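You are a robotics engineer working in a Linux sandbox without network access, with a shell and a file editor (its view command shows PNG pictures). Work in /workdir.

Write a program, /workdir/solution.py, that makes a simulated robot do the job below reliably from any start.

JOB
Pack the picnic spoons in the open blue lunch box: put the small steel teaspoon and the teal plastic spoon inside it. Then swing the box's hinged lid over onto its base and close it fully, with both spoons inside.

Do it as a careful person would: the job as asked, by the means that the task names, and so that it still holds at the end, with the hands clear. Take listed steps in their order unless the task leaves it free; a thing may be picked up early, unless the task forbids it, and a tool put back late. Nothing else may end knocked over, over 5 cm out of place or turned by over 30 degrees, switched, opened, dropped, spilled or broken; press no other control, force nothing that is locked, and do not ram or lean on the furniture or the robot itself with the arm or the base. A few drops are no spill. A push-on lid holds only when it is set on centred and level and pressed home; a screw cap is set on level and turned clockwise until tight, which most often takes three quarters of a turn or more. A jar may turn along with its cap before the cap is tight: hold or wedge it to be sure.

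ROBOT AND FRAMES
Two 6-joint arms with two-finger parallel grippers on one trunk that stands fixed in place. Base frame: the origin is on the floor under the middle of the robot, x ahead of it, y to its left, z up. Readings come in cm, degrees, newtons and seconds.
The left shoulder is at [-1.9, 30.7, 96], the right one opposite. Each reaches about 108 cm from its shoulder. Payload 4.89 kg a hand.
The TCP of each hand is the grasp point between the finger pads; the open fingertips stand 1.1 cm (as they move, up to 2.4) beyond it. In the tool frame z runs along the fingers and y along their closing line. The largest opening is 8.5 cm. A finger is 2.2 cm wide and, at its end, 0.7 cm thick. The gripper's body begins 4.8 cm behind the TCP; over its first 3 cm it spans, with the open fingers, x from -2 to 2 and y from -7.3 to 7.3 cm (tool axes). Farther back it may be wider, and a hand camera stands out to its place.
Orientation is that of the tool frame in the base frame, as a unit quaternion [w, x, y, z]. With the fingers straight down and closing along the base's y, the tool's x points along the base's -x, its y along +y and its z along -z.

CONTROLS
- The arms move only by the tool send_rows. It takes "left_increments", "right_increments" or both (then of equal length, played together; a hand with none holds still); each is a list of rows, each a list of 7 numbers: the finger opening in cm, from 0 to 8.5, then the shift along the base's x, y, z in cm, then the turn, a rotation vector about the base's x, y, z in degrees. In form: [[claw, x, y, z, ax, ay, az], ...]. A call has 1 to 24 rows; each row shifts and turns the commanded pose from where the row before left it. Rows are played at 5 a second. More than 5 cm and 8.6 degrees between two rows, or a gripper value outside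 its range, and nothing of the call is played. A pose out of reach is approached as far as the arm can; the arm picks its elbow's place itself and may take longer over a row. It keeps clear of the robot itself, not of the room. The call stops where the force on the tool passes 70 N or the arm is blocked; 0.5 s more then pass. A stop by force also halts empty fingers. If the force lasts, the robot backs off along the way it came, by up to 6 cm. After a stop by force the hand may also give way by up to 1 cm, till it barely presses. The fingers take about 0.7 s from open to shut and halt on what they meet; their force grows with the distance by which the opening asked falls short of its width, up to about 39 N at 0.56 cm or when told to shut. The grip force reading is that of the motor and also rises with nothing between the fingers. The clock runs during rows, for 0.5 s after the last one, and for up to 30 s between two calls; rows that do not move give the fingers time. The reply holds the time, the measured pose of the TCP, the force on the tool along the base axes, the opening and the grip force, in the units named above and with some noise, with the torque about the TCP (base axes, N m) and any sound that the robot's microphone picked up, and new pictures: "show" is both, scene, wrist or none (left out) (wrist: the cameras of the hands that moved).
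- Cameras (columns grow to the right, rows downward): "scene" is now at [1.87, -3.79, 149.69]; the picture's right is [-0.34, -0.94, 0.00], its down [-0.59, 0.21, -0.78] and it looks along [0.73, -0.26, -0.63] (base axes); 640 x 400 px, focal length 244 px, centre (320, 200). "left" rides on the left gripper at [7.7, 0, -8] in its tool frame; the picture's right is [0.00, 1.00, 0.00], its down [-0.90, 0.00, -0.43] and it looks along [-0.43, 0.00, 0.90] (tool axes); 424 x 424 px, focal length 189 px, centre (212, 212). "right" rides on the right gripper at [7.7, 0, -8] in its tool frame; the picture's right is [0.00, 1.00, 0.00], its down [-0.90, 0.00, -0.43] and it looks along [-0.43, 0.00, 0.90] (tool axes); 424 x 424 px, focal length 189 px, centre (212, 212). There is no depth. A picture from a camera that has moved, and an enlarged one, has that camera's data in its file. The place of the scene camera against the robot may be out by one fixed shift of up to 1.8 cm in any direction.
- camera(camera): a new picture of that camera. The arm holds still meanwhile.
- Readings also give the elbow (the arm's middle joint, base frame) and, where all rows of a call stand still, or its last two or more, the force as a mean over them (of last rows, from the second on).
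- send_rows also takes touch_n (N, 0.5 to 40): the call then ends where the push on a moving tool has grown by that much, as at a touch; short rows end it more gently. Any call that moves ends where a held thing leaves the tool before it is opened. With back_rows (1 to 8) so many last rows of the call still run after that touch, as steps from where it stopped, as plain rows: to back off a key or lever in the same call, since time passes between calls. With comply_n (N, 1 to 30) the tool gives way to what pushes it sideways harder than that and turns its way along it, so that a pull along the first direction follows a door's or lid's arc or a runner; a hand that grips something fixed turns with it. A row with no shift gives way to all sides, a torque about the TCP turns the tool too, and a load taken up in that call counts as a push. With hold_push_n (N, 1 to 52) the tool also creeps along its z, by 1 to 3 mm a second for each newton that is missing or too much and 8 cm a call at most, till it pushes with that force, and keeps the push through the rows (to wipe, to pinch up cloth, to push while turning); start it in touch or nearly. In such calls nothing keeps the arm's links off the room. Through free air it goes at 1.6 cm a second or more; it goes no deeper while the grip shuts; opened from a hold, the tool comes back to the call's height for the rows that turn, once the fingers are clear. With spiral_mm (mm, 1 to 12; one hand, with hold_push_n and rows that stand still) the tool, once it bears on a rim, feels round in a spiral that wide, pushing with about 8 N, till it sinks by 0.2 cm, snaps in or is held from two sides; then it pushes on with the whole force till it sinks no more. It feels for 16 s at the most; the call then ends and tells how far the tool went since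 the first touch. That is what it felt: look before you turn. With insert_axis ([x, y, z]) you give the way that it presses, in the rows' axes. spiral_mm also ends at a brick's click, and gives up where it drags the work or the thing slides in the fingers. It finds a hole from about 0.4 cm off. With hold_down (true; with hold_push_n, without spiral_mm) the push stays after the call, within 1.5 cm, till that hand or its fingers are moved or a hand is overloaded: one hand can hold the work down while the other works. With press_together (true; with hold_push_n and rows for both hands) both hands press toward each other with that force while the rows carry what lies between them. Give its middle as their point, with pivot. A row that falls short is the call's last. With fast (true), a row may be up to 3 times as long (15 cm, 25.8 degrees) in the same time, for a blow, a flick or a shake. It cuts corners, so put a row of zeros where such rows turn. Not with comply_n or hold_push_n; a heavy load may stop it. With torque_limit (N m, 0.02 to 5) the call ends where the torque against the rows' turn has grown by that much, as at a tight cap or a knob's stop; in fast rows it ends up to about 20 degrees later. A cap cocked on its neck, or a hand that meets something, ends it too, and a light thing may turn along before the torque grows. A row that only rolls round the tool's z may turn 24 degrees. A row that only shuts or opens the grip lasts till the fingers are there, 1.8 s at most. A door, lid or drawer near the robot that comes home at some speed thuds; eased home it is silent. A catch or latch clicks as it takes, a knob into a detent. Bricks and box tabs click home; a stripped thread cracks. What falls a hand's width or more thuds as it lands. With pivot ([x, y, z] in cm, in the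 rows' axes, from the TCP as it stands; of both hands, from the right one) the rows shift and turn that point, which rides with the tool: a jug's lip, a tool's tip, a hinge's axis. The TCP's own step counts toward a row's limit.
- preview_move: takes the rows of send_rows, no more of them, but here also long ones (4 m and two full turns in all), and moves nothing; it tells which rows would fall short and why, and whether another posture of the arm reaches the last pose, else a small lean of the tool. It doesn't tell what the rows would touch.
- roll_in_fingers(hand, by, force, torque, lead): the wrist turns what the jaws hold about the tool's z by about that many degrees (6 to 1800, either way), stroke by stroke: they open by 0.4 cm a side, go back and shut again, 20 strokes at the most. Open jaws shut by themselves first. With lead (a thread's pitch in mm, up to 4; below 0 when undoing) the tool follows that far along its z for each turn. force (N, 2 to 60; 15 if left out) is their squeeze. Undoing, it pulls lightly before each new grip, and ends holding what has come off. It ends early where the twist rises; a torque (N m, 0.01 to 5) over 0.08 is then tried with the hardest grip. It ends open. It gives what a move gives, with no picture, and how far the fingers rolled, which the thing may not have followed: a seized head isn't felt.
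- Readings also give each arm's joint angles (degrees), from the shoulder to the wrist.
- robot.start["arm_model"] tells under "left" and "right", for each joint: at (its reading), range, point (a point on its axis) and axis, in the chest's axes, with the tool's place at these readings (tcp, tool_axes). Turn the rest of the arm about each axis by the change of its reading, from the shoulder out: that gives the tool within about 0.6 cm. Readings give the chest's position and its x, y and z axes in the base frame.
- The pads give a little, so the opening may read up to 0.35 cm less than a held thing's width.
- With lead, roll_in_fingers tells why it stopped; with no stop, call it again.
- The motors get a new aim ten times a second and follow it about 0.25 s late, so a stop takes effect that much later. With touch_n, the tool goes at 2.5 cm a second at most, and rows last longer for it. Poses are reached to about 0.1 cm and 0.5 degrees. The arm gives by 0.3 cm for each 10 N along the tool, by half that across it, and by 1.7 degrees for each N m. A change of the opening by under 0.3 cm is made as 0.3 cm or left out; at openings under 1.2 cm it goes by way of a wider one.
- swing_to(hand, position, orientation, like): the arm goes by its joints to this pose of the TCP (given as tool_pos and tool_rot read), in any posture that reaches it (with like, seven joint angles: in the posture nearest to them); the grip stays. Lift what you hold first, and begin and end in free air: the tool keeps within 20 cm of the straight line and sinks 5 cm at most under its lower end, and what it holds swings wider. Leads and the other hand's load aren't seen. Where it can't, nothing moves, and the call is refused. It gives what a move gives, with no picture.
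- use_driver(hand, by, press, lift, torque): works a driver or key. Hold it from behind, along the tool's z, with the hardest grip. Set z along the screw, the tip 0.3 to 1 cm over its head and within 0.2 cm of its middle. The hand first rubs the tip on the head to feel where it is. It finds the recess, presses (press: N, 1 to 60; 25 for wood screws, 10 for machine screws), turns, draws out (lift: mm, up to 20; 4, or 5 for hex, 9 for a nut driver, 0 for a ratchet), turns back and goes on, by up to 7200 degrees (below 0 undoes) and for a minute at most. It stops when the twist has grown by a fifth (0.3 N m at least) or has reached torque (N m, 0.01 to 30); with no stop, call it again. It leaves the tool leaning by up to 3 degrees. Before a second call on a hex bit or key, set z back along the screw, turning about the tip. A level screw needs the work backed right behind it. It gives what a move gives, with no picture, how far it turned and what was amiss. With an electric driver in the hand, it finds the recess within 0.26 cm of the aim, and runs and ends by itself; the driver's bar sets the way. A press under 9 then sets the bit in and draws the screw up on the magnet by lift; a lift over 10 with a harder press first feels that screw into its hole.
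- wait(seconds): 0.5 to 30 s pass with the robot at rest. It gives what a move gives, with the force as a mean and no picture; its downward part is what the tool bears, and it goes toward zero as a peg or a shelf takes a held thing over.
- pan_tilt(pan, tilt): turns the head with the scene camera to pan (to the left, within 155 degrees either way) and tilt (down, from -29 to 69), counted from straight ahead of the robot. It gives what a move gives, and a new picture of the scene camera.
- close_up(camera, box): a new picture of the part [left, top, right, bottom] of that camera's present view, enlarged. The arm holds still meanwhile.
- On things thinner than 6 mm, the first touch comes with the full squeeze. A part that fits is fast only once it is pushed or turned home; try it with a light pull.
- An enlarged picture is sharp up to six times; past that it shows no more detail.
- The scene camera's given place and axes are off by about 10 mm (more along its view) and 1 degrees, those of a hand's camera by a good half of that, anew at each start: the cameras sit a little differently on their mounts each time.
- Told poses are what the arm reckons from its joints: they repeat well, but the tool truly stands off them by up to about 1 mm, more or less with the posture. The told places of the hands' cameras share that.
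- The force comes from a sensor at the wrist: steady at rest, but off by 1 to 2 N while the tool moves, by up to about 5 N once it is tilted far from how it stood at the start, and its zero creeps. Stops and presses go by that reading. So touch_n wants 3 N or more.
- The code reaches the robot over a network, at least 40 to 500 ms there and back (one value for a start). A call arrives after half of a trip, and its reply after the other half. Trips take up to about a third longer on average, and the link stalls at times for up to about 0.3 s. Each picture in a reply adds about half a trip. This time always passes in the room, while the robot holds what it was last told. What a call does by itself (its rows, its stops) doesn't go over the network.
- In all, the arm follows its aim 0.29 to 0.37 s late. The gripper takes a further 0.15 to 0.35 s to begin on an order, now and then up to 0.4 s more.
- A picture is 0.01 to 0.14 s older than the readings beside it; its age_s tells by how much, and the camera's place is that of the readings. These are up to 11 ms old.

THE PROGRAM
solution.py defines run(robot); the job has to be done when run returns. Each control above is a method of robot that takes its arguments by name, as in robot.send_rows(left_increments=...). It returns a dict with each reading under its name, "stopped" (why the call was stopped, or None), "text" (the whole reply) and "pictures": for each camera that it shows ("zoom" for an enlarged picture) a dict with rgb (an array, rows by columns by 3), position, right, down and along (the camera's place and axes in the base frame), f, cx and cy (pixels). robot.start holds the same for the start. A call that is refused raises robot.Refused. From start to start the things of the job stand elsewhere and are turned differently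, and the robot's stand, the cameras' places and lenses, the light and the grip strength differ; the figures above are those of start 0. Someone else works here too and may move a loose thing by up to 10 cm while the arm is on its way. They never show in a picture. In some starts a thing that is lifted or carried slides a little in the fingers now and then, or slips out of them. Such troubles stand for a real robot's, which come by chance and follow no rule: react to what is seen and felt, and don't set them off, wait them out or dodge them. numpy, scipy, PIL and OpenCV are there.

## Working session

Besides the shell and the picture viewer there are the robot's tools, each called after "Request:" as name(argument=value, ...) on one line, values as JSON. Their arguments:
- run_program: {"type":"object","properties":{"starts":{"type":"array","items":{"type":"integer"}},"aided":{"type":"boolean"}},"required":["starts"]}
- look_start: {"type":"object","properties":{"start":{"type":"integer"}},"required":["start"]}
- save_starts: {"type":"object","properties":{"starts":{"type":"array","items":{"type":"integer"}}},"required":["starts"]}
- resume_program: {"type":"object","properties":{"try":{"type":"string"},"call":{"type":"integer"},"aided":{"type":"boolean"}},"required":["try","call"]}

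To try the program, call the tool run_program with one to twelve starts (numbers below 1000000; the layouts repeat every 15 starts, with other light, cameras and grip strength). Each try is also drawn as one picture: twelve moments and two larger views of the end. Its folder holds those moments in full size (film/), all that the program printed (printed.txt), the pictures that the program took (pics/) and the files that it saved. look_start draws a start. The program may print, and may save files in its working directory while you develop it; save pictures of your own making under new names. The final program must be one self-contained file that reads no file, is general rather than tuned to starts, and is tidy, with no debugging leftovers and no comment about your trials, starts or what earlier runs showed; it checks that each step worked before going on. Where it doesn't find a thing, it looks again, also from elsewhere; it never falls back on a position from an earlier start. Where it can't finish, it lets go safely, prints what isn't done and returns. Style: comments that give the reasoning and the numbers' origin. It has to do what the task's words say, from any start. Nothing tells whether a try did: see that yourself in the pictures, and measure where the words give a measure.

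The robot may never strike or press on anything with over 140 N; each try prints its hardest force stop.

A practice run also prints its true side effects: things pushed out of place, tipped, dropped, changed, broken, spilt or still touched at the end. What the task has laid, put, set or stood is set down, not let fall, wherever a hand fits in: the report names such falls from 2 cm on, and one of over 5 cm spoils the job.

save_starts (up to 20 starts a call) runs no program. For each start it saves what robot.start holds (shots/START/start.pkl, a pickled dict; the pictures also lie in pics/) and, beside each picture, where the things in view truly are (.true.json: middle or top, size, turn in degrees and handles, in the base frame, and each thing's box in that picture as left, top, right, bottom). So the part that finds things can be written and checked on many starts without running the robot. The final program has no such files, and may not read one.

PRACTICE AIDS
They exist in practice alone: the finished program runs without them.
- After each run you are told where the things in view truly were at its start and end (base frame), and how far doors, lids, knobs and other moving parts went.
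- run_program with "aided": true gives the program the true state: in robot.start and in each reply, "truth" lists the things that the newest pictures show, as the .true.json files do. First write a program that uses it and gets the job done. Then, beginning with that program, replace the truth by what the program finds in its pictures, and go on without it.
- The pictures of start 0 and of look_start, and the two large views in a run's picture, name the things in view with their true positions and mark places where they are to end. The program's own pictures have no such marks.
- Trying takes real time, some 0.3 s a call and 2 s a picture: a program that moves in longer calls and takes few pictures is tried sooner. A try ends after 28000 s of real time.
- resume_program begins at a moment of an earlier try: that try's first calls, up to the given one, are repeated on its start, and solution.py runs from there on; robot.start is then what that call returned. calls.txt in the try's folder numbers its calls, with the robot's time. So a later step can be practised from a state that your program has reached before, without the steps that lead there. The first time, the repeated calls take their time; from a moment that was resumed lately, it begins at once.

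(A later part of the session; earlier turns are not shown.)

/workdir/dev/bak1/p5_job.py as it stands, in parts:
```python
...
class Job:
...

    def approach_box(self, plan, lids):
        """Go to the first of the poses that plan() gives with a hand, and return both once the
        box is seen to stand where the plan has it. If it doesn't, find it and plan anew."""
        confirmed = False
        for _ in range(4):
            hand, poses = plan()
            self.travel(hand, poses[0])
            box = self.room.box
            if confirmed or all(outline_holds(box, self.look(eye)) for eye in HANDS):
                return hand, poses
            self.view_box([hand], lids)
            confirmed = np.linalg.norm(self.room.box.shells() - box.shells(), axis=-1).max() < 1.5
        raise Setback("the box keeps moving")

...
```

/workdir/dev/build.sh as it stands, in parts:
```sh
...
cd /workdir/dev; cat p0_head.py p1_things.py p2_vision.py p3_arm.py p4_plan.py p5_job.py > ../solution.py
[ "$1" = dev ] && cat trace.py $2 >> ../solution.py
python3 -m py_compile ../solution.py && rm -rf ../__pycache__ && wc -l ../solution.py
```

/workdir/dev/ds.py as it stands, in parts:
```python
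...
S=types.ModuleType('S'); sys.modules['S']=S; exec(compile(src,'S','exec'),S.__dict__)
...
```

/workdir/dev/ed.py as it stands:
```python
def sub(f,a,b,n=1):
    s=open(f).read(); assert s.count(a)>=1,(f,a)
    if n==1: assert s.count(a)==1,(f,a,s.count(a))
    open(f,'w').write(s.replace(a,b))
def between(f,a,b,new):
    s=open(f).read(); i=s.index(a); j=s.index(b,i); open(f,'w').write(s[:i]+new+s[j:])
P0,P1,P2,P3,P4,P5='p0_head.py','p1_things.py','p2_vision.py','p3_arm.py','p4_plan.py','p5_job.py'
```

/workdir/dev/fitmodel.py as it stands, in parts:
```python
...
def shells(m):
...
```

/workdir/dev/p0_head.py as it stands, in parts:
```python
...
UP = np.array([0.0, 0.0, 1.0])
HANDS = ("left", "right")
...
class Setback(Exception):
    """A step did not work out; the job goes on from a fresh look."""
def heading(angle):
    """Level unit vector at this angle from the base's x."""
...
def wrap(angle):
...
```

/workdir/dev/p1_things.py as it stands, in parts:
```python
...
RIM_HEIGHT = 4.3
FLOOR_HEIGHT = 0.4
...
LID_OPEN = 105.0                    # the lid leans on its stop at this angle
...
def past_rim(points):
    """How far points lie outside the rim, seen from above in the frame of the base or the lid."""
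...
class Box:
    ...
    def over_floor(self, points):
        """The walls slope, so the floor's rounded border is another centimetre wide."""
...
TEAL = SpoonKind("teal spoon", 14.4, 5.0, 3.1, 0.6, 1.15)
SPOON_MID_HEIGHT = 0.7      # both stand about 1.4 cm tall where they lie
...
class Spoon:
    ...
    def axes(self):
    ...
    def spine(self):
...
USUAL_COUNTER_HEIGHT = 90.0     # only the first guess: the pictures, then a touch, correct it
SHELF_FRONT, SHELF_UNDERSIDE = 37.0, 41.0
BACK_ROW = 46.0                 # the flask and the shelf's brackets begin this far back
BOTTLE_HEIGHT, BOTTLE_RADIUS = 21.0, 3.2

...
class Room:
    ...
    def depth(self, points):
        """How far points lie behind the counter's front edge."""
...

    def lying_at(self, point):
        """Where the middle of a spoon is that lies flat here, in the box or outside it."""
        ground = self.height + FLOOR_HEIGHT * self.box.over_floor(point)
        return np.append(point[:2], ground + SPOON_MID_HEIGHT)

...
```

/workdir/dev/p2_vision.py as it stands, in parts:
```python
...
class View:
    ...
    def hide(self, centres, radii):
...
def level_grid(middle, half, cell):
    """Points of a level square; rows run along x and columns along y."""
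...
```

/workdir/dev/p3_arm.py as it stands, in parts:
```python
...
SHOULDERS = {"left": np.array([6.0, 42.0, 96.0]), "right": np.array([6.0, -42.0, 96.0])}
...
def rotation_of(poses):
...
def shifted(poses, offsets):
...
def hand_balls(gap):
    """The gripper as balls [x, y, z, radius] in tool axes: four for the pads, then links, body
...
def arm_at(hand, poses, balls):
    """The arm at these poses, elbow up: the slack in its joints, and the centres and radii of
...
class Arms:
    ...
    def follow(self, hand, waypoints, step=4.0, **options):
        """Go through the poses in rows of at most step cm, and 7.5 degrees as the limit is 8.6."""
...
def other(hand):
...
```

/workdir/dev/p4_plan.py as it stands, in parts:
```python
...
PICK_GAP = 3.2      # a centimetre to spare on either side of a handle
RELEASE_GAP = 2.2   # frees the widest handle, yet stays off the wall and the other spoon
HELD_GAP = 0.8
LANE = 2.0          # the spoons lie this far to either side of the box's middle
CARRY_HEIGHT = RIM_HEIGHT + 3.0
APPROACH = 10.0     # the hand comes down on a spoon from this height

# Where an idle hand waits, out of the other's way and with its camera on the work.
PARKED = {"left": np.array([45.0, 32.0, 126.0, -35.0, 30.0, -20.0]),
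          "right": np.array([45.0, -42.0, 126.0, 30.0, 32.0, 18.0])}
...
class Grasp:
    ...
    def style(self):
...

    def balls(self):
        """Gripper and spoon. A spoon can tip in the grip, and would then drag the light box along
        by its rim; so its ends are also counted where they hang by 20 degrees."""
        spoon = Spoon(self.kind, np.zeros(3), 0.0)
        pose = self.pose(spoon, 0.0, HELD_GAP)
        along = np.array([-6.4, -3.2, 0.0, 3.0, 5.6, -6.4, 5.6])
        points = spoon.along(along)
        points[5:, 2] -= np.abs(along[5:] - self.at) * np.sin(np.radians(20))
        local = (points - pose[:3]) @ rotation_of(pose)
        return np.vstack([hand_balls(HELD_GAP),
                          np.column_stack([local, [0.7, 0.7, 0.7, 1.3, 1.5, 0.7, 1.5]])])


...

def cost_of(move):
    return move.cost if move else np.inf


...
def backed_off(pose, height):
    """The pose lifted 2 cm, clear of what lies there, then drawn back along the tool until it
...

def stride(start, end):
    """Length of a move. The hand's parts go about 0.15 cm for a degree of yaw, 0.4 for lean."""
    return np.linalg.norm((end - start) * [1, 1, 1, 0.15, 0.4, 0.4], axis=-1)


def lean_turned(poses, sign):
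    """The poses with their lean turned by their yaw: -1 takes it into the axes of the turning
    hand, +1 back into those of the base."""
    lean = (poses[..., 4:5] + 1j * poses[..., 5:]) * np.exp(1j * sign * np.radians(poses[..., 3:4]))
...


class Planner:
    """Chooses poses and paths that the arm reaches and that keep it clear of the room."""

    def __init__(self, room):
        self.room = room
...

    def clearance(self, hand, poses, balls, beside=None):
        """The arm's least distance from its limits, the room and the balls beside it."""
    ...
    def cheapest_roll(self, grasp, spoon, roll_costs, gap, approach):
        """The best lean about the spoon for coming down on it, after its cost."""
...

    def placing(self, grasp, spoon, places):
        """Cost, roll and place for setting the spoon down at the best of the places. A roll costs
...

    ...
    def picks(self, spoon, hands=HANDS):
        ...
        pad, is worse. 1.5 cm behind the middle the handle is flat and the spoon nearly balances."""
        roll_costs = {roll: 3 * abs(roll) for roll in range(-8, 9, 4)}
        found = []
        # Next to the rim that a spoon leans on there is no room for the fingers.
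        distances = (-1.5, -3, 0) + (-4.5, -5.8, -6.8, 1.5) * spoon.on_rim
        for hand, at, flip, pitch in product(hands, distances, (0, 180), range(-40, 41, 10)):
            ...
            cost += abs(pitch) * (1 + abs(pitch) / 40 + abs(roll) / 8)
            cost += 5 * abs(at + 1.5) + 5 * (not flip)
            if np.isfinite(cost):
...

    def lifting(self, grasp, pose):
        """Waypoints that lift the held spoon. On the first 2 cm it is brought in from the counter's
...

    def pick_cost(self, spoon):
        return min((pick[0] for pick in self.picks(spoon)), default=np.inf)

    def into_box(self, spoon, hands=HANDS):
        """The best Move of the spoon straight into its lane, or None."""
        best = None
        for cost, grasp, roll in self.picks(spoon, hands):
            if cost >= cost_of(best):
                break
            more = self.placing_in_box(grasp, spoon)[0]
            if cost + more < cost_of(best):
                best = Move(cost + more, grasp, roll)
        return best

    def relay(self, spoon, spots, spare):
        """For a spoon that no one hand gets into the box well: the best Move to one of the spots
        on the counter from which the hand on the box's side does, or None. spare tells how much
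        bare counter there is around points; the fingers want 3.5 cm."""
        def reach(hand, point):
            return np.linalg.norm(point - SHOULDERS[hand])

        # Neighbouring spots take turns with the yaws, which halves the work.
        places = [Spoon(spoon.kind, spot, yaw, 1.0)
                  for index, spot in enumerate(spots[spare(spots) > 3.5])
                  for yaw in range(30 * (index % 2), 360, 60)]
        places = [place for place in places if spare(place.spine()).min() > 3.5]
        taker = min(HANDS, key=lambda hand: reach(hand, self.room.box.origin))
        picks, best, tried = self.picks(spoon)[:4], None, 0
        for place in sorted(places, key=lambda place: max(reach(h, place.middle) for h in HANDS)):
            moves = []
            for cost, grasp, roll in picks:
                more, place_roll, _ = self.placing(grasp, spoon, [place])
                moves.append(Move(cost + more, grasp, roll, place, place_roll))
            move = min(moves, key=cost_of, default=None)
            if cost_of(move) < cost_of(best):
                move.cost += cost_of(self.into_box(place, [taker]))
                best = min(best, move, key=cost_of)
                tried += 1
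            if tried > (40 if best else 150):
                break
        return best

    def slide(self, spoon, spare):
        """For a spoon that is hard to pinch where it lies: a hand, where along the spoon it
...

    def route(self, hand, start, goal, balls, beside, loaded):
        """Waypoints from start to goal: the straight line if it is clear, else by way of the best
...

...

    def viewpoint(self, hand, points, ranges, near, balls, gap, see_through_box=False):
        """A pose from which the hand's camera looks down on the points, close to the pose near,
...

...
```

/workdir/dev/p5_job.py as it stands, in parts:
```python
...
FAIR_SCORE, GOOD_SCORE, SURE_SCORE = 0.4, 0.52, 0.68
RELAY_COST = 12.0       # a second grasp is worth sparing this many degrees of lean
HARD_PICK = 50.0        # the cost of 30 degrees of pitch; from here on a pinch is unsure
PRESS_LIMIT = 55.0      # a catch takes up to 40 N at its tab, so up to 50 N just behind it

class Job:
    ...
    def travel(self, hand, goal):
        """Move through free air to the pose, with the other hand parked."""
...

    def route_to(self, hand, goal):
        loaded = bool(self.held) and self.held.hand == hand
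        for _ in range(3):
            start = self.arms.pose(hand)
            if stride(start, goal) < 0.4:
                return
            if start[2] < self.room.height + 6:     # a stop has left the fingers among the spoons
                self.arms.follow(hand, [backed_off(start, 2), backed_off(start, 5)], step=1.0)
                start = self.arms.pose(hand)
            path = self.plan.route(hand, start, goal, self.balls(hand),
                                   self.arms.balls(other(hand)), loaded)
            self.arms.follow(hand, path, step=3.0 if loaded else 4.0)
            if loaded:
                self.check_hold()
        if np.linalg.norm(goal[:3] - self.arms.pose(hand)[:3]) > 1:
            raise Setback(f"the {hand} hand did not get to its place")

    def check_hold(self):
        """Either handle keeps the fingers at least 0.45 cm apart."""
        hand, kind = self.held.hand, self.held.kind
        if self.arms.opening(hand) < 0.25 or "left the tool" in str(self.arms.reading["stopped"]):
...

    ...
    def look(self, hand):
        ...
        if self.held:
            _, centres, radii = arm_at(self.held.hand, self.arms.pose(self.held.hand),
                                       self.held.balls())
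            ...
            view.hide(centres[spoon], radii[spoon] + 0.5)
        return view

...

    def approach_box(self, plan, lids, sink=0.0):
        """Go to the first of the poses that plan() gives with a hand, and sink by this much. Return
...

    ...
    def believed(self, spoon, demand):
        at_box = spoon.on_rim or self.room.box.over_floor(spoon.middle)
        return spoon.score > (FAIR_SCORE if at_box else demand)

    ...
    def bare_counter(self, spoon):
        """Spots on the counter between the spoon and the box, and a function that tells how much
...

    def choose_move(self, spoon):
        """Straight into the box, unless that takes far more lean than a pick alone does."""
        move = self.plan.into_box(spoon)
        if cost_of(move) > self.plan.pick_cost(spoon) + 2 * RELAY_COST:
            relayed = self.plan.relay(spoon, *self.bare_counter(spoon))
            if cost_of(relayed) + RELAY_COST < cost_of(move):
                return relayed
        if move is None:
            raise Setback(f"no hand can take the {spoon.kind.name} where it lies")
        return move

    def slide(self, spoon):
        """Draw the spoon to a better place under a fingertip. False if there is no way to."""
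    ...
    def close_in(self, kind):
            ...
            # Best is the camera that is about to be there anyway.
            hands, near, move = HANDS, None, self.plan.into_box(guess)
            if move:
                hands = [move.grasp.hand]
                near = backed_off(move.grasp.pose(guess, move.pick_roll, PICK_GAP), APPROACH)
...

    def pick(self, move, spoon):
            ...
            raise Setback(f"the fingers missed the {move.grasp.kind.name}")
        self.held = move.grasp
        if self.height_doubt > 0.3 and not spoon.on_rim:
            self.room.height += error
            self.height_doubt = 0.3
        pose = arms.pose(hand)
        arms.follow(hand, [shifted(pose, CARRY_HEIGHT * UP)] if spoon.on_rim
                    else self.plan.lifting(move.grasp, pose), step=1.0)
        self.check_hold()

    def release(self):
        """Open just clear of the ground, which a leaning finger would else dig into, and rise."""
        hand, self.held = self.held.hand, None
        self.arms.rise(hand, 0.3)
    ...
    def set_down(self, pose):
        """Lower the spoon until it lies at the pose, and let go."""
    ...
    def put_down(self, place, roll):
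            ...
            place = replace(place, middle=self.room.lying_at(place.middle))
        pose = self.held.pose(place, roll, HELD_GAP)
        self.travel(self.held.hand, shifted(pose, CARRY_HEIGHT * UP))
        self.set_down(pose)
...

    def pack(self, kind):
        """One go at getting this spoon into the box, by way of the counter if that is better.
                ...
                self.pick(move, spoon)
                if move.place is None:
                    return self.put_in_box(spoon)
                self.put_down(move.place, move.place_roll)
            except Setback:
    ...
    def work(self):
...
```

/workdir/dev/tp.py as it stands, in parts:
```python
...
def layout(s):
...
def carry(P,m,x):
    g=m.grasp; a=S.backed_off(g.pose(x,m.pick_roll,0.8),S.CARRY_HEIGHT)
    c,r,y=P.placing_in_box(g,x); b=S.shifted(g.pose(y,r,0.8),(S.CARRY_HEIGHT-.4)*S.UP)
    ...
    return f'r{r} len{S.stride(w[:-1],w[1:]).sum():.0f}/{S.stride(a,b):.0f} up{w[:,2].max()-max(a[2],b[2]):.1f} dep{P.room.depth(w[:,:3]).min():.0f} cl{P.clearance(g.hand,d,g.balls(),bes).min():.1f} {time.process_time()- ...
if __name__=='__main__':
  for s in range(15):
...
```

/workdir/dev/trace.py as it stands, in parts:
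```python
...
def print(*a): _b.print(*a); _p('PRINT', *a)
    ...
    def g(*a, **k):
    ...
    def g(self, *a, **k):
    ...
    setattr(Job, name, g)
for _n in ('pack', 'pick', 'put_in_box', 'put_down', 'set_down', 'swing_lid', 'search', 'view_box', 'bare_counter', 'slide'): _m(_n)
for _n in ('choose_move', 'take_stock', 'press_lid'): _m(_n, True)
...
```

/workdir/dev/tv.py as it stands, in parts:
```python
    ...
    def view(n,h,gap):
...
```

View /workdir/v/a.png

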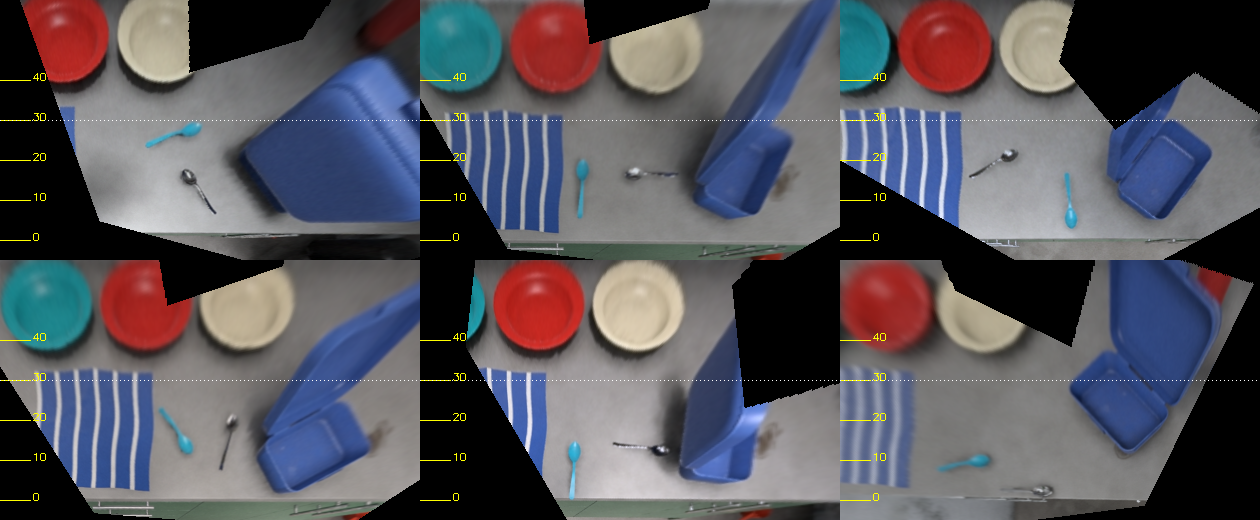

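```bash
cd /workdir/dev; cat > e.py <<'EOF'
from ed import *
sub(P1,'''SHELF_FRONT, SHELF_UNDERSIDE = 37.0, 41.0
''','''SHELF_FRONT, SHELF_UNDERSIDE = 37.0, 41.0
DISHES_FRONT, DISHES_HEIGHT = 37.0, 5.0
''')
sub(P4,'''CARRY_HEIGHT = RIM_HEIGHT + 3.0
''','''CLEAR_HEIGHT = RIM_HEIGHT + 3.0
SKIM_HEIGHT = 2.5   # a spoon carried this high passes over the other, yet can hardly bounce
HOVER_HEIGHT = RIM_HEIGHT - FLOOR_HEIGHT + 0.7      # over the box's floor: just above its rim
''')
sub(P4,'CARRY_HEIGHT','CLEAR_HEIGHT',0); sub(P5,'CARRY_HEIGHT','CLEAR_HEIGHT',0)
between(P4,'''    def balls(self):
        """Gripper and spoon.''','''def cost_of''','''    def spoon_balls(self):
        """The spoon as balls in tool axes. Held off its balance it can tip in the grip, and would
        then drag the light box along by its rim; so its ends also count where they would hang."""
        spoon = Spoon(self.kind, np.zeros(3), 0.0)
        pose = self.pose(spoon, 0.0, HELD_GAP)
        along = np.array([0.0, -6.4, -3.2, 3.0, 5.6, -6.4, 5.6])
        points = spoon.along(along)
        points[5:, 2] -= np.abs((along[5:] - self.at) * (self.at - BEST_HOLD)) / 12
        local = (points - pose[:3]) @ rotation_of(pose)
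        return np.column_stack([local, [0.7, 0.7, 0.7, 1.3, 1.5, 0.7, 1.5]])

    def balls(self):
        return np.vstack([hand_balls(HELD_GAP), self.spoon_balls()])


@dataclass
class Move:
    """One way to take a spoon to a place in the box or on the counter. The rolls are the tool's
    leans about the spoon's length at either end, and way has the poses from the lift on."""
    cost: float
    grasp: Grasp
    pick_roll: float
    place: Spoon
    place_roll: float
    way: np.ndarray = None


''')
sub(P4,'''HELD_GAP = 0.8
''','''HELD_GAP = 0.8
BEST_HOLD = -1.5    # this far behind its middle a spoon's handle is flat, and it nearly balances
''')
between(P4,'''    def placing(self, grasp, spoon, places):''','''        roll_costs = {roll: 3 * abs(roll)''','''    def placing(self, grasp, place):
        """Cost and roll for setting the spoon down there. A roll costs little here, as it only
        tips the narrow spoon about its length."""
        return self.cheapest_roll(grasp, place, {roll: abs(roll) / 2 for roll in range(-28, 29, 4)},
                                  RELEASE_GAP, lambda pose: shifted(pose, CLEAR_HEIGHT * UP))

    def lanes(self, kind):
        """The spoon's place in the box, either way round."""
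        box = self.room.box
        lane = self.room.lying_at(box.place([LANE if kind is TEAL else -LANE, 0, 0]))
        return [Spoon(kind, lane, box.yaw + side) for side in (90, -90)]

    def picks(self, spoon, hands=HANDS):
        """All ways to pinch the spoon's handle as (cost, grasp, roll), the best first. Upright is
        best: pitched pads meet the thin handle with a corner only, and a roll, which lifts one
        pad, is worse."""
''')
sub(P4,'''        distances = (-1.5, -3, 0) +''','''        distances = (BEST_HOLD, -3, 0) +''')
sub(P4,'''5 * abs(at + 1.5)''','''5 * abs(at - BEST_HOLD)''')
between(P4,'''    def lifting(self''','''    def slide(self''','''    def pick_cost(self, spoon):
        return min((pick[0] for pick in self.picks(spoon)), default=np.inf)

    def moves(self, spoon, picks, places):
        """The best Move for each style of grasp and each place, the cheapest first; among equals
        that with less turning. A placing costs 30 at most unless it is tight."""
        best = {}
        for (cost, grasp, roll), (index, place) in product(picks, enumerate(places)):
            known = best.get((grasp.style(), index))
            if cost + 6 < cost_of(known):
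                more, place_roll = self.placing(grasp, place)
                cost += more + 0.02 * abs(wrap(place.yaw - spoon.yaw))
                if cost < cost_of(known):
                    best[grasp.style(), index] = Move(cost, grasp, roll, place, place_roll)
        return sorted(best.values(), key=cost_of)

    def into_box(self, spoon, hands=HANDS):
        return self.moves(spoon, self.picks(spoon, hands), self.lanes(spoon.kind))

    def relay(self, spoon, spots, spare):
        """For a spoon that no one grasp gets into the box well: the best Move to one of the spots
        on the counter from which the hand on the box's side does, at the cost of both; or None.
        spare tells how much bare counter there is around points; the fingers want 3.5 cm."""
        def reach(hand, point):
            return np.linalg.norm(point - SHOULDERS[hand])

        # Neighbouring spots take turns with the yaws, which halves the work.
        places = [Spoon(spoon.kind, spot, yaw, 1.0)
                  for index, spot in enumerate(spots[spare(spots) > 3.5])
                  for yaw in range(30 * (index % 2), 360, 60)]
        places = [place for place in places if spare(place.spine()).min() > 3.5]
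        taker = min(HANDS, key=lambda hand: reach(hand, self.room.box.origin))
        picks, found, tried = self.picks(spoon)[:4], [], 0
        for place in sorted(places, key=lambda place: max(reach(h, place.middle) for h in HANDS)):
            firsts = self.moves(spoon, picks, [place])
            seconds = firsts and self.into_box(place, [taker])
            found += [(firsts[0].cost + seconds[0].cost, firsts, seconds)] if seconds else []
            tried += bool(firsts)
            if tried > (40 if found else 150):
                break
        best = None
        for _, firsts, seconds in sorted(found, key=lambda option: option[0])[:3]:
            move = self.safest(spoon, firsts)
            if move:
                move.cost += cost_of(self.safest(move.place, seconds))
                best = min(best, move, key=cost_of)
        return best

    def lifted(self, grasp, pose):
        """The pose that the held spoon is lifted to. On that way it is brought in from the
        counter's edge, or drawn out from under the box's overhanging rim."""
        shifts = np.array([size * heading(angle) for size in (0, 1.5, 3, 5)
                           for angle in range(0, 360, 30)])
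        ends = shifted(pose, shifts + SKIM_HEIGHT * UP)
        free = self.clearance(grasp.hand, np.linspace(pose, ends, 4)[1:], grasp.balls())
        cost = (np.linalg.norm(shifts, axis=1) + 2 * (6 - self.room.depth(ends[:, :3])).clip(0)
                + [4, 4, 8] @ (1 - free).clip(0))
        return ends[cost.argmin()]

    def hovering(self, grasp, place, roll):
        """The pose from which the held spoon is lowered to its place."""
        low = not (place.on_rim or self.room.box.over_floor(place.middle))
        return shifted(grasp.pose(place, roll, HELD_GAP), (SKIM_HEIGHT if low else HOVER_HEIGHT) * UP)

    def safest(self, spoon, moves):
        """That of the moves which is best once its way is counted in, or None. 6 cm of harmless
        way weigh as much as a degree of lean."""
        best = None
        for move in moves:
            if move.cost + 20 > cost_of(best):
                break
            grasp, idle = move.grasp, other(move.grasp.hand)
            pose = grasp.pose(spoon, move.pick_roll, HELD_GAP)
            start = shifted(pose, CLEAR_HEIGHT * UP) if spoon.on_rim else self.lifted(grasp, pose)
            cost, way = self.route(grasp.hand, start, self.hovering(grasp, move.place, move.place_roll),
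                                   grasp.balls(), arm_at(idle, PARKED[idle], hand_balls(PICK_GAP))[1:],
                                   grasp)
            best = min(best, replace(move, cost=move.cost + cost / 6, way=way), key=cost_of)
        return best

''')
between(P4,'''    def route(self''','''    def viewpoint(''','''    def hazard(self, grasp, poses):
        """The chance that the held spoon comes to a bad end if it slips out at these poses. It
        bounces about half as far as it falls, and may so go over the counter's edge, lodge on the
        box or drop into it. To brush the other spoon or the dishes counts as much."""
        room, balls = self.room, grasp.spoon_balls()[:5]
        points = poses[..., None, :3] + balls[:, :3] @ np.swapaxes(rotation_of(poses), -1, -2)
        depths, heights = room.depth(points), points[..., 2] - room.height - SPOON_MID_HEIGHT
        fall = heights[..., 0].clip(0)
        bounce = 0.7 + 0.5 * fall
        over_edge = 0.5 * np.exp(-(depths[..., 0] / bounce).clip(-3))
        at_box = 0.05 * fall * np.exp(-past_rim(room.box.local(points[..., 0, :])).clip(0) / bounce)
        lowest = SKIM_HEIGHT + (depths - DISHES_FRONT + DISHES_HEIGHT).clip(0, DISHES_HEIGHT)
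        return over_edge + at_box + ((lowest - heights).clip(0) ** 2).sum(-1)

    def route(self, hand, start, goal, balls, beside, grasp=None):
        """Cost and poses of a way from start to goal. A move costs its length, and more where it
        comes within 3 cm of something or puts the spoon in the grasp at hazard. With a spoon, the
        lean turns along with the hand, which keeps it level."""
        loaded = grasp is not None
        least = min(0.8, self.clearance(hand, np.array([start, goal]), balls, beside).min() - 0.3)

        def cost(a, b, samples=16, soft=False):
            poses = lean_turned(np.linspace(a, b, samples, axis=-2), loaded)
            free = self.clearance(hand, poses, balls, beside)
            extra = 0.5 * (3 - free).clip(0) ** 3 + (40 * self.hazard(grasp, poses) if loaded else 0)
            too_near = (100 * ((least + 0.3 - free).clip(0) ** 2).sum(-1) if soft
                        else np.where(free.min(-1) > least, 0, np.inf))
            return stride(a, b) * (1 + extra.mean(-1)) + too_near

        ends = lean_turned(np.array([start, goal]), -loaded)
        paths = [scattered_way(ends, cost, [16, 16, 14, 25, 3 if loaded else 12, 12])]
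        if loaded:
            paths.append(eased_way(paths[0], lambda a, b: cost(a, b, 5, soft=True)))
        costs = [cost(path[:-1], path[1:]).sum() for path in paths]
        path = paths[np.argmin(costs)]
        return min(costs), lean_turned(divided(path, np.abs(np.diff(path[:, 3])) / 21), loaded)

''')
sub(P4,'''class Planner:
''','''def divided(path, cuts):
    """The path with so many more poses spread over each of its legs."""
    return np.vstack([path[0], *(np.linspace(a, b, 2 + int(count))[1:]
                                 for a, b, count in zip(path, path[1:], cuts))])


def scattered_way(ends, cost, spread):
    """A path between two poses: the straight line if that costs little more than its length, else
    by way of the best one or two of many poses scattered around it."""
    best, path = cost(*ends), ends
    if best < 1.1 * stride(*ends) + 1:
        return path
    random, count = np.random.default_rng(0), 500
    # Shift and turn get on independently, so that either may come first.
    shares = random.uniform(-0.3, 1.3, (count, 2)).clip(0, 1).repeat(3, 1)
    vias = (ends[0] + shares * (ends[1] - ends[0])
            + random.random((count, 1)) * spread * random.normal(size=(count, 6)))
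    vias[:, 2] = vias[:, 2].clip(ends[:, 2].min())
    out, back = cost(ends[0], vias), cost(vias, ends[1])
    if (out + back).min() < best:
        best, path = (out + back).min(), [ends[0], vias[(out + back).argmin()], ends[1]]
    # Pairs are tried in the order of what they cost at the least.
    bound = out[:, None] + stride(vias[:, None], vias) + back
    for batch, pairs in enumerate(np.argsort(bound, axis=None).reshape(-1, 250)[:60]):
        a, b = np.unravel_index(pairs, bound.shape)
        if bound[a[0], b[0]] >= best or (batch > 3 and np.isfinite(best)):
            break
        total = out[a] + cost(vias[a], vias[b]) + back[b]
        if total.min() < best:
            pair = total.argmin()
            best, path = total[pair], [ends[0], vias[a[pair]], vias[b[pair]], ends[1]]
    return np.array(path)


def eased_way(path, cost):
    """The path cut into about eight legs, whose joints then slide down the slope of its cost."""
    lengths = stride(path[:-1], path[1:])
    path = divided(path, 7 * lengths / lengths.sum())
    scale = np.tile(STRIDE_WEIGHTS, len(path) - 2)

    def cost_and_slope(x):
        nudged = np.tile(path, (len(x) + 1, 1, 1))
        nudged[:, 1:-1] = ((x + 0.02 * np.eye(len(x) + 1, len(x))) / scale).reshape(len(nudged), -1, 6)
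        costs = cost(nudged[:, :-1], nudged[:, 1:]).sum(1)
        return costs[-1], (costs[:-1] - costs[-1]) / 0.02

    x = optimize.minimize(cost_and_slope, path[1:-1].ravel() * scale, jac=True, method="L-BFGS-B",
                          options={"maxfun": 50}).x
    return np.vstack([path[0], (x / scale).reshape(-1, 6), path[-1]])


class Planner:
''')
between(P4,'def stride(','def lean_turned','''def stride(start, end):
    """Length of a move."""
    return np.linalg.norm((end - start) * STRIDE_WEIGHTS, axis=-1)


''')
sub(P4,'''
# Where an idle hand waits''','''STRIDE_WEIGHTS = [1, 1, 1, 0.15, 0.4, 0.4]      # cm that the hand's parts go per cm or degree

# Where an idle hand waits''')
EOF
python3 e.py; cat > tp2.py <<'EOF'
from tp import *
import cv2
from multiprocessing import Pool
def spoon_track(m):
    d=np.vstack([np.linspace(p,q,2+int(S.stride(p,q)/1.0))[1:] for p,q in zip(m.way,m.way[1:])]); b=m.grasp.spoon_balls()
    return d,d[:,None,:3]+b[:5,:3]@np.swapaxes(S.rotation_of(d),-1,-2)
def info(P,m):
    d,pts=spoon_track(m); g=m.grasp; h=pts[:,0,2]-91.7; dep=P.room.depth(pts[:,0]); ds=np.r_[0,S.stride(d[:-1],d[1:])]
    edge=0.5*np.exp(-dep/(0.7+.5*h))
    return f'{m.cost:.0f} {g.hand[0]} at{g.at} f{g.flip} p{g.pitch} len{ds.sum():.0f} h{h.min():.1f}-{h.max():.1f} dep{dep.min():.0f} cl{P.clearance(g.hand,d,g.balls()).min():.1f} lean{np.linalg.norm(d[:,4:],axis=1).max():.0f} E{edge@ds:.1f} H{P.hazard(g,d)@ds:.1f}'
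def draw(room,ms,title):
    im=np.full((250,320,3),255,np.uint8)
    def px(p): return np.int32(np.stack([160-(p[...,1]-2)*4,225-room.depth(p)*5],-1))
    def px(p): return np.int32(np.stack([160-(p[...,1]-2)*4.2,215-room.depth(p)*4.2],-1))
    cv2.line(im,(0,215),(320,215),(0,0,0))
    for sh,c in zip(room.box.shells(),((200,120,60),(160,160,160))): cv2.polylines(im,[cv2.convexHull(px(sh))],True,c,2)
    for m in ms:
        d,pts=spoon_track(m)
        for p in pts[::4]:
            h=p[0,2]-91.7; c=(0,170,0) if h<3.5 else (0,190,230) if h<5.5 else (0,90,255) if h<9 else (200,0,200)
            cv2.line(im,px(p[1]),px(p[4]),c); cv2.circle(im,px(p[4]),3,c)
        cv2.polylines(im,[px(pts[:,0])],False,(0,0,0),1)
    cv2.putText(im,title,(4,14),0,0.5,(0,0,0)); return im
def one(s):
    room,sp=layout(s); P=S.Planner(room); out=f'{s}:'; ms=[]
    for x in sp:
        t=time.process_time(); m=P.safest(x,P.into_box(x))
        out+=' | '+(info(P,m) if m else 'none')+f' pick{P.pick_cost(x):.0f} {time.process_time()-t:.0f}s'; ms+=[m]*bool(m)
    return out,draw(room,ms,str(s))
if __name__=='__main__':
    with Pool(2) as p: R=p.map(one,range(15),1)
    for r in R: print(r[0])
    ims=[r[1] for r in R]; ims+=[ims[0]*0]
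    cv2.imwrite('/workdir/v/a.png',np.vstack([np.hstack(ims[i:i+4]) for i in range(0,16,4)]))
EOF
OMP_NUM_THREADS=1 OPENBLAS_NUM_THREADS=1 timeout 570 python3 tp2.py
```

```text
0: | 42 r at-1.5 f180 p0 len32 h2.5-6.0 dep13 cl1.0 lean12 E0.0 H3.5 pick0 12s | 44 r at-1.5 f180 p0 len59 h2.5-6.5 dep7 cl0.9 lean11 E0.1 H2.6 pick0 6s
1: | 43 l at-1.5 f180 p0 len30 h2.5-6.1 dep8 cl1.0 lean12 E0.4 H3.8 pick0 6s | 38 l at-1.5 f180 p0 len37 h2.5-6.4 dep9 cl1.0 lean13 E0.4 H2.9 pick0 7s
2: | 52 r at-1.5 f180 p0 len42 h2.5-6.7 dep8 cl1.3 lean12 E0.2 H4.7 pick0 11s | 90 r at-1.5 f180 p-20 len65 h2.5-6.5 dep11 cl0.9 lean24 E0.2 H4.8 pick0 14s
3: | 56 r at-1.5 f180 p0 len32 h2.5-6.4 dep8 cl1.2 lean12 E0.8 H5.5 pick0 12s | 55 l at-1.5 f180 p10 len52 h2.6-6.3 dep12 cl1.2 lean22 E0.1 H2.7 pick0 6s
4: | none pickinf 0s | 219 l at-1.5 f0 p-30 len58 h2.4-7.6 dep-3 cl0.9 lean40 E14.5 H19.8 pick5 9s
5: | 60 r at-1.5 f180 p10 len30 h2.5-7.0 dep17 cl1.3 lean18 E0.0 H4.5 pick0 13s | 86 r at-1.5 f180 p-20 len50 h2.5-6.4 dep12 cl1.0 lean23 E0.1 H4.6 pick0 6s
6: | 42 r at-1.5 f180 p0 len36 h2.5-6.3 dep8 cl0.9 lean12 E0.0 H3.5 pick0 13s | 51 l at-1.5 f180 p10 len65 h2.5-6.5 dep19 cl1.0 lean18 E0.0 H2.5 pick0 6s
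7: | 63 r at-1.5 f180 p-10 len30 h2.5-6.9 dep8 cl1.2 lean16 E0.3 H4.8 pick12 11s | 59 l at-1.5 f180 p0 len46 h2.5-6.5 dep12 cl1.1 lean12 E0.2 H4.7 pick0 12s
8: | 42 r at-1.5 f180 p0 len36 h2.5-6.0 dep10 cl1.0 lean12 E0.1 H3.5 pick0 12s | 37 r at-1.5 f180 p0 len45 h2.5-6.4 dep13 cl1.0 lean13 E0.1 H2.6 pick0 10s
9: | 107 l at-1.5 f180 p0 len60 h2.5-6.7 dep11 cl0.8 lean18 E0.0 H4.7 pick42 27s | 54 l at-1.5 f180 p0 len41 h2.8-6.9 dep18 cl1.3 lean10 E0.0 H4.6 pick0 13s
10: | 91 l at0 f180 p-10 len46 h2.5-7.1 dep7 cl1.2 lean22 E1.2 H6.5 pick25 9s | 79 r at-1.5 f180 p10 len49 h2.6-6.7 dep4 cl1.1 lean16 E1.9 H6.6 pick5 14s
11: | 65 l at-1.5 f180 p0 len46 h2.6-6.9 dep15 cl1.4 lean20 E0.1 H4.6 pick0 6s | 95 r at0 f180 p-20 len55 h2.5-7.5 dep8 cl1.0 lean25 E0.4 H5.2 pick0 18s
12: | 134 l at-3 f0 p-30 len51 h2.5-7.4 dep6 cl1.0 lean35 E1.2 H6.6 pick0 6s | 81 r at-1.5 f180 p-10 len32 h2.5-6.5 dep4 cl1.1 lean13 E1.5 H6.4 pick10 7s
13: | 43 r at-1.5 f180 p0 len35 h2.5-6.3 dep6 cl1.0 lean12 E0.1 H3.5 pick0 25s | 64 l at-1.5 f180 p10 len64 h2.5-6.5 dep9 cl1.1 lean15 E0.1 H2.8 pick0 7s
14: | 89 r at-3 f0 p-10 len33 h2.5-7.2 dep7 cl1.1 lean19 E1.1 H5.8 pick30 19s | 68 l at-1.5 f180 p0 len41 h2.5-6.5 dep6 cl1.1 lean12 E1.7 H6.4 pick0 19s
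```

View /workdir/v/a.png

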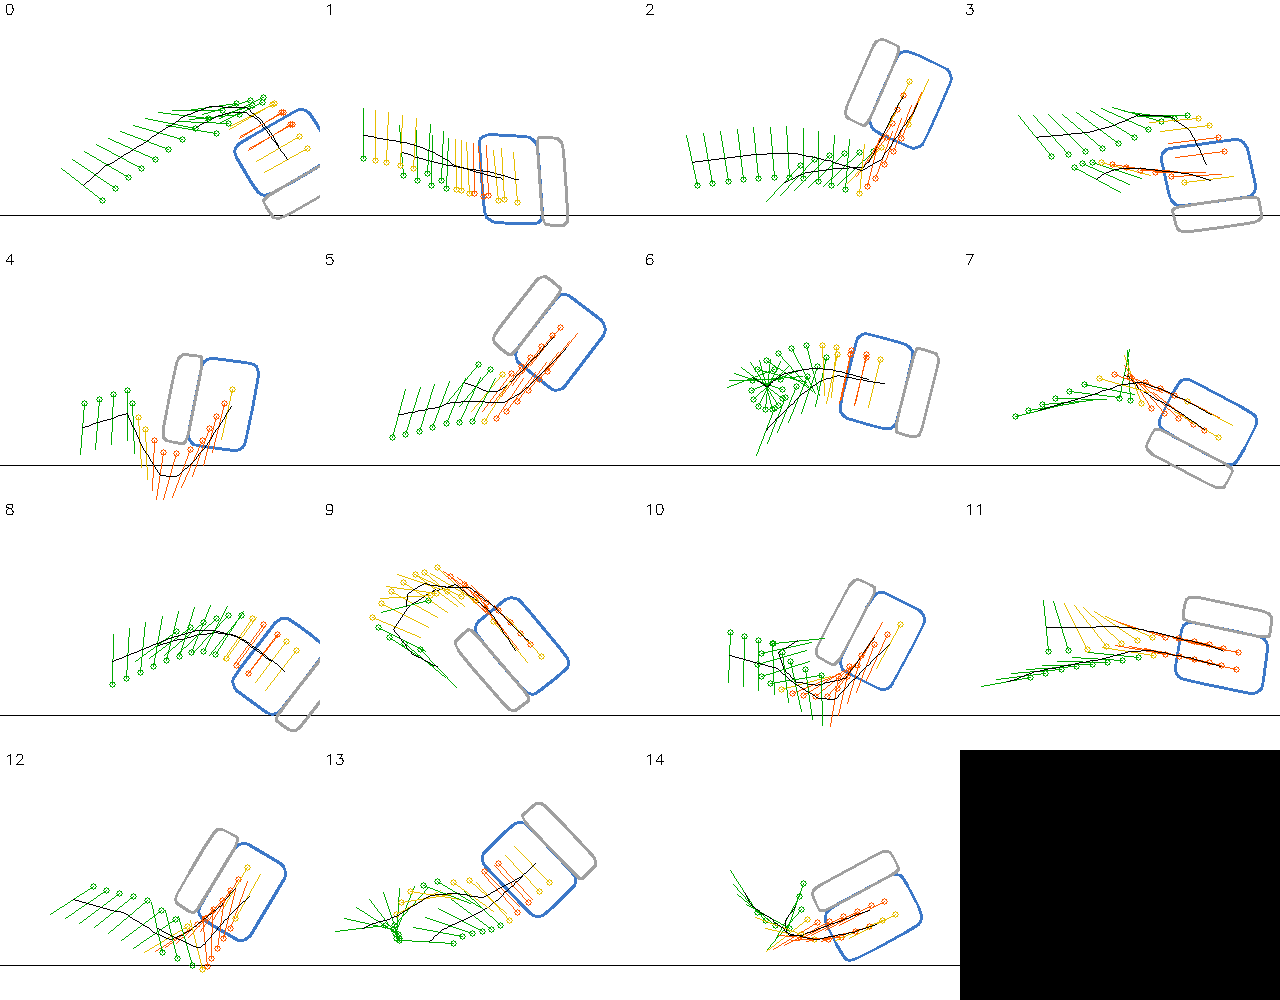

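```bash
cd /workdir/dev; cat > e.py <<'EOF'
from ed import *
between(P4,'def eased_way(','class Planner','''def eased_way(path, cost):
    """The path cut into about eight legs, whose joints then slide down the slope of its cost."""
    lengths = stride(path[:-1], path[1:]) + 0.1
    path = divided(path, 7 * lengths / lengths.sum())
    # A joint affects its two legs only, so every other one can be nudged at the same time.
    joints, nudges = np.arange(1, len(path) - 1), np.zeros((2, 7, *path.shape))
    nudges[joints % 2, :6, joints] = 0.02 * np.eye(6) / STRIDE_WEIGHTS

    def moved(x):
        return path + np.pad(x.reshape(-1, 6) / STRIDE_WEIGHTS, ((1, 1), (0, 0)))

    def cost_and_slope(x):
        paths = moved(x) + nudges
        legs = cost(paths[..., :-1, :], paths[..., 1:, :])
        both = (legs[..., :-1] + legs[..., 1:])[joints % 2, :, joints - 1]
        return legs[0, 6].sum(), (both[:, :6] - both[:, 6:]).ravel() / 0.02

    return moved(optimize.minimize(cost_and_slope, np.zeros(6 * len(joints)), jac=True,
                                   method="L-BFGS-B", options={"maxfun": 60}).x)


''')
between(P4,'''        """The spoon as balls in tool axes.''','''        local = (points - pose[:3])''','''        """The spoon as balls in tool axes, its middle first. It can tip in the grip, and would then
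        drag the light box along by its rim; so its ends also count where they would hang: by 7
        degrees, and 5 more for each cm that it is held off its balance."""
        spoon = Spoon(self.kind, np.zeros(3), 0.0)
        pose = self.pose(spoon, 0.0, HELD_GAP)
        along = np.array([0.0, -6.4, -3.2, 3.0, 5.6, -6.4, 5.6])
        points = spoon.along(along)
        points[5:, 2] -= np.abs(along[5:] - self.at) * np.radians(7 + 5 * abs(self.at - BEST_HOLD))
''')
between(P4,'    def moves(self','    def into_box','''    def moves(self, spoon, picks, places):
        """The best Move for each style of grasp and each place, the cheapest first; among equals
        that with less turning. No way to the place makes up for over 30 degrees more of lean."""
        best = {}
        for (cost, grasp, roll), (index, place) in product(picks, enumerate(places)):
            known = best.get((grasp.style(), index))
            if cost < min([cost_of(known), *(move.cost + 30 for move in best.values())]):
                more, place_roll = self.placing(grasp, place)
                cost += more + 0.02 * abs(wrap(place.yaw - spoon.yaw))
                if cost < cost_of(known):
                    best[grasp.style(), index] = Move(cost, grasp, roll, place, place_roll)
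        return sorted(best.values(), key=cost_of)

''')
between(P4,'    def hovering(','    def slide(self','''    def hovering(self, grasp, place, roll):
        """The pose from which the held spoon is lowered to its place."""
        height = HOVER_HEIGHT if self.room.at_box(place) else SKIM_HEIGHT
        return shifted(grasp.pose(place, roll, HELD_GAP), height * UP)

    def safest(self, spoon, moves):
        """That of the moves which is best once its way is counted in, or None. 6 cm of harmless
        way weigh as much as a degree of lean; even the easiest way into the box then adds 27."""
        best = None
        for move in moves:
            if move.cost + 27 > cost_of(best):
                break
            grasp, idle = move.grasp, other(move.grasp.hand)
            pose = grasp.pose(spoon, move.pick_roll, HELD_GAP)
            start = shifted(pose, CLEAR_HEIGHT * UP) if spoon.on_rim else self.lifted(grasp, pose)
            goal = self.hovering(grasp, move.place, move.place_roll)
            beside = arm_at(idle, PARKED[idle], hand_balls(PICK_GAP))[1:]
            cost, way = self.route(grasp.hand, start, goal, grasp.balls(), beside, grasp)
            best = min(best, replace(move, cost=move.cost + cost / 6, way=way), key=cost_of)
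        return best

''')
sub(P4,'''            extra = 0.5 * (3 - free).clip(0) ** 3 + (40 * self.hazard(grasp, poses) if loaded else 0)
''','''            extra = 0.5 * (3 - free).clip(0) ** 3 + (loaded and 40 * self.hazard(grasp, poses))
''')
sub(P1,'''    def lying_at(self''','''    def at_box(self, spoon):
        return spoon.on_rim or self.box.over_floor(spoon.middle)

    def lying_at(self''')
sub(P5,'''        at_box = spoon.on_rim or self.room.box.over_floor(spoon.middle)
        return spoon.score > (FAIR_SCORE if at_box else demand)''','''        return spoon.score > (FAIR_SCORE if self.room.at_box(spoon) else demand)''')
between(P5,'    def route_to(','    def check_hold','''    def route_to(self, hand, goal):
        grasp = self.held if self.held and self.held.hand == hand else None
        for _ in range(3):
            start = self.arms.pose(hand)
            if stride(start, goal) < 0.4:
                return
            if start[2] < self.room.height + 4:     # a stop has left the fingers among the spoons
                self.arms.follow(hand, [backed_off(start, 2), backed_off(start, 3)], step=1.0)
                start = self.arms.pose(hand)
            cost, way = self.plan.route(hand, start, goal, self.balls(hand),
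                                        self.arms.balls(other(hand)), grasp)
            if not np.isfinite(cost):
                raise Setback(f"the {hand} hand has no clear way")
            self.arms.follow(hand, way[1:], step=CARRY_STEP if grasp else 4.0)
            if grasp:
                self.check_hold()
        if np.linalg.norm(goal[:3] - self.arms.pose(hand)[:3]) > 1:
            raise Setback(f"the {hand} hand did not get to its place")

''')
sub(P5,'''PRESS_LIMIT = ''','''CARRY_STEP = 2.5        # cm a row; a spoon that slips at this speed flies on for about 1 cm
PRESS_LIMIT = ''')
between(P5,'''            _, centres, radii = arm_at(self.held.hand''','''        return view''','''            pose, balls = self.arms.pose(self.held.hand), self.held.spoon_balls()
            view.hide(pose[:3] + balls[:, :3] @ rotation_of(pose).T, balls[:, 3] + 0.5)
''')
between(P5,'    def approach_box(','            box = self.room.box','''    def approach_box(self, plan, lids):
        """Go to the first of the poses that plan() gives with a hand. Return both once the box is
        seen to stand where the plan has it; else find it and plan anew."""
        confirmed = False
        for _ in range(4):
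            hand, poses = plan()
            self.travel(hand, poses[0])
''')
between(P5,'    def choose_move(','    def slide(self','''    def choose_move(self, spoon):
        """Straight into the box, unless that costs far more than a pick and a usual way there."""
        move = self.plan.safest(spoon, self.plan.into_box(spoon))
        if cost_of(move) > self.plan.pick_cost(spoon) + USUAL_WAY + RELAY_COST:
            relayed = self.plan.relay(spoon, *self.bare_counter(spoon))
            if cost_of(relayed) + RELAY_COST < cost_of(move):
                return relayed
        if move is None:
            raise Setback(f"no hand can take the {spoon.kind.name} where it lies")
        return move

''')
sub(P5,'''RELAY_COST = 12.0 ''','''USUAL_WAY = 60.0        # what getting into the box costs if nothing is in the way
RELAY_COST = 12.0 ''')
sub(P5,'''            hands, near, move = HANDS, None, self.plan.into_box(guess)
            if move:
''','''            hands, near = HANDS, None
            for move in self.plan.into_box(guess)[:1]:
''')
between(P5,'''        self.held = move.grasp
''','''    def release''','''        self.held = move.grasp
        if self.height_doubt > 0.3 and not spoon.on_rim:
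            self.room.height += error
            self.height_doubt = 0.3
            move.way[:, 2] += error

    def carry(self, move):
        for poses, step in ((move.way[:1], 1.0), (move.way[1:], CARRY_STEP)):
            self.arms.follow(move.grasp.hand, poses, step)
            self.check_hold()

''')
between(P5,'''        pose = self.held.pose(place, roll, HELD_GAP)
        self.travel(self.held.hand, shifted''','''    def pack(''','''        self.travel(self.held.hand, self.plan.hovering(self.held, place, roll))
        self.set_down(self.held.pose(place, roll, HELD_GAP))
        self.spoons[place.kind] = place

    def put_in_box(self, planned):
        """Set the spoon down in its lane, once the box is seen to be under it."""
        def over_lane():
            grasp = self.held
            place = min(self.plan.lanes(grasp.kind), key=lambda p: abs(wrap(p.yaw - planned.yaw)))
            cost, roll = self.plan.placing(grasp, place)
            if not np.isfinite(cost):
                raise Setback("the hand does not fit into the box like this")
            return grasp.hand, [self.plan.hovering(grasp, place, roll),
                                grasp.pose(place, roll, HELD_GAP)]

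        _, (_, pose) = self.approach_box(over_lane, [LID_OPEN])
        self.set_down(pose)
        self.spoons[planned.kind] = Spoon(planned.kind, self.room.lying_at(pose[:3]), 0.0)

''')
sub(P5,'''                if move.place is None:
                    return self.put_in_box(spoon)
''','''                self.carry(move)
                if self.room.at_box(move.place):
                    return self.put_in_box(move.place)
''')
sub('trace.py',"'pick', 'put_in_box'","'pick', 'carry', 'put_in_box'")
sub('tp2.py','''        t=time.process_time(); m=P.safest(x,P.into_box(x))
''','''        t=time.process_time(); J=S.Job.__new__(S.Job); J.room=room; J.plan=P; J.bare_counter=lambda z: bare(room,[y for y in sp if y is not x][0],max(y.middle[1] for y in sp))
        try: m=J.choose_move(x)
        except S.Setback: m=None
        if m and not room.at_box(m.place):
            out+=' | RELAY '+info(P,m)[:18]; ms.append(m); m=P.safest(m.place,P.into_box(m.place))
''')
sub('tp2.py','def one(s):','''def bare(room,o,ymax):
    g=S.level_grid(room.edge+18*room.inward+[0,0,.7],36,.5)
    def spare(p): return np.minimum.reduce([room.depth(p)-.8,35-room.depth(p),ymax+6-p[...,1],S.past_rim(room.box.local(p)),np.linalg.norm(p[...,None,:]-o.spine(),axis=-1).min(-1)-2.5])
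    return g[::5,::5].reshape(-1,3),spare
def one(s):''')
EOF
python3 e.py; awk 'length>100 {print FILENAME": "FNR": "length}' p?_*.py; OMP_NUM_THREADS=1 OPENBLAS_NUM_THREADS=1 timeout 570 python3 tp2.py
```

```text
0: | 44 r at-1.5 f180 p0 len33 h2.5-6.7 dep13 cl1.0 lean12 E0.1 H3.9 pick0 6s | 47 r at-1.5 f180 p0 len60 h2.5-7.1 dep7 cl1.1 lean11 E0.1 H2.9 pick0 4s
1: | 46 l at-1.5 f180 p0 len32 h2.6-6.7 dep8 cl1.1 lean13 E0.5 H4.2 pick0 4s | 41 l at-1.5 f180 p0 len38 h2.6-6.9 dep9 cl1.1 lean14 E0.4 H3.3 pick0 2s
2: | 55 r at-1.5 f180 p0 len43 h2.5-7.5 dep8 cl1.0 lean12 E0.3 H5.1 pick0 7s | RELAY 60 l at-1.5 f180 p | 54 r at-1.5 f180 p0 len32 h2.5-7.0 dep10 cl1.1 lean12 E0.3 H5.2 pick0 25s
3: | 60 r at-1.5 f180 p0 len32 h2.5-6.9 dep8 cl1.1 lean12 E0.8 H5.9 pick0 7s | RELAY 50 l at-1.5 f180 p | 46 r at-1.5 f180 p0 len50 h2.5-6.8 dep12 cl1.1 lean16 E0.1 H3.0 pick0 24s
4: | none pickinf 0s | RELAY 195 l at-1.5 f0 p0 | 187 r at-1.5 f0 p-30 len69 h2.5-7.3 dep-1 cl0.8 lean33 E10.4 H16.7 pick5 26s
5: | 63 r at-1.5 f180 p10 len31 h2.6-7.5 dep17 cl1.1 lean18 E0.1 H4.8 pick0 7s | RELAY 66 l at-1.5 f180 p | 57 r at-1.5 f180 p0 len29 h2.5-7.3 dep10 cl1.1 lean6 E0.1 H4.9 pick0 27s
6: | 44 r at-1.5 f180 p0 len36 h2.5-6.9 dep8 cl1.1 lean13 E0.0 H3.8 pick0 5s | 54 l at-1.5 f180 p10 len66 h2.5-7.1 dep18 cl1.1 lean19 E0.0 H2.9 pick0 2s
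7: | 66 r at-1.5 f180 p-10 len31 h2.6-7.5 dep8 cl1.1 lean16 E0.4 H5.1 pick12 7s | 62 l at-1.5 f180 p0 len50 h2.5-7.5 dep12 cl1.0 lean12 E0.2 H5.0 pick0 6s
8: | 46 r at-1.5 f180 p0 len36 h2.6-7.2 dep10 cl0.9 lean12 E0.2 H4.0 pick0 6s | 40 r at-1.5 f180 p0 len44 h2.5-7.1 dep13 cl1.0 lean14 E0.1 H2.9 pick0 4s
9: | 113 l at-1.5 f180 p0 len60 h2.5-8.2 dep11 cl0.8 lean18 E0.1 H5.8 pick42 17s | 57 l at-1.5 f180 p0 len40 h2.6-7.5 dep18 cl1.0 lean10 E0.0 H4.9 pick0 8s
10: | 96 l at0 f180 p-10 len44 h2.5-7.6 dep6 cl1.0 lean19 E1.3 H6.9 pick25 5s | 83 r at-1.5 f180 p10 len50 h2.5-6.6 dep4 cl0.9 lean18 E2.1 H7.1 pick5 34s
11: | 67 l at-1.5 f180 p0 len47 h2.6-7.5 dep15 cl1.0 lean20 E0.1 H4.8 pick0 4s | RELAY 59 l at-1.5 f180 p | 53 r at-1.5 f180 p0 len35 h2.5-7.3 dep8 cl1.0 lean12 E0.3 H5.0 pick0 48s
12: | RELAY 112 l at-1.5 f180  | 103 r at-1.5 f0 p-20 len46 h2.5-7.1 dep4 cl1.0 lean23 E1.8 H6.4 pick0 27s | 86 r at-1.5 f180 p-10 len33 h2.5-7.1 dep4 cl1.0 lean13 E1.6 H7.0 pick10 30s
13: | 46 r at-1.5 f180 p0 len36 h2.5-6.9 dep6 cl1.1 lean13 E0.1 H3.9 pick0 14s | 66 l at-1.5 f180 p10 len63 h2.5-7.2 dep9 cl1.1 lean14 E0.2 H3.1 pick0 4s
14: | 100 r at-3 f0 p-10 len43 h2.5-8.1 dep9 cl1.0 lean21 E1.0 H6.9 pick30 9s | 70 l at-1.5 f180 p0 len42 h2.5-7.2 dep7 cl1.0 lean12 E1.6 H6.8 pick0 11s
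```

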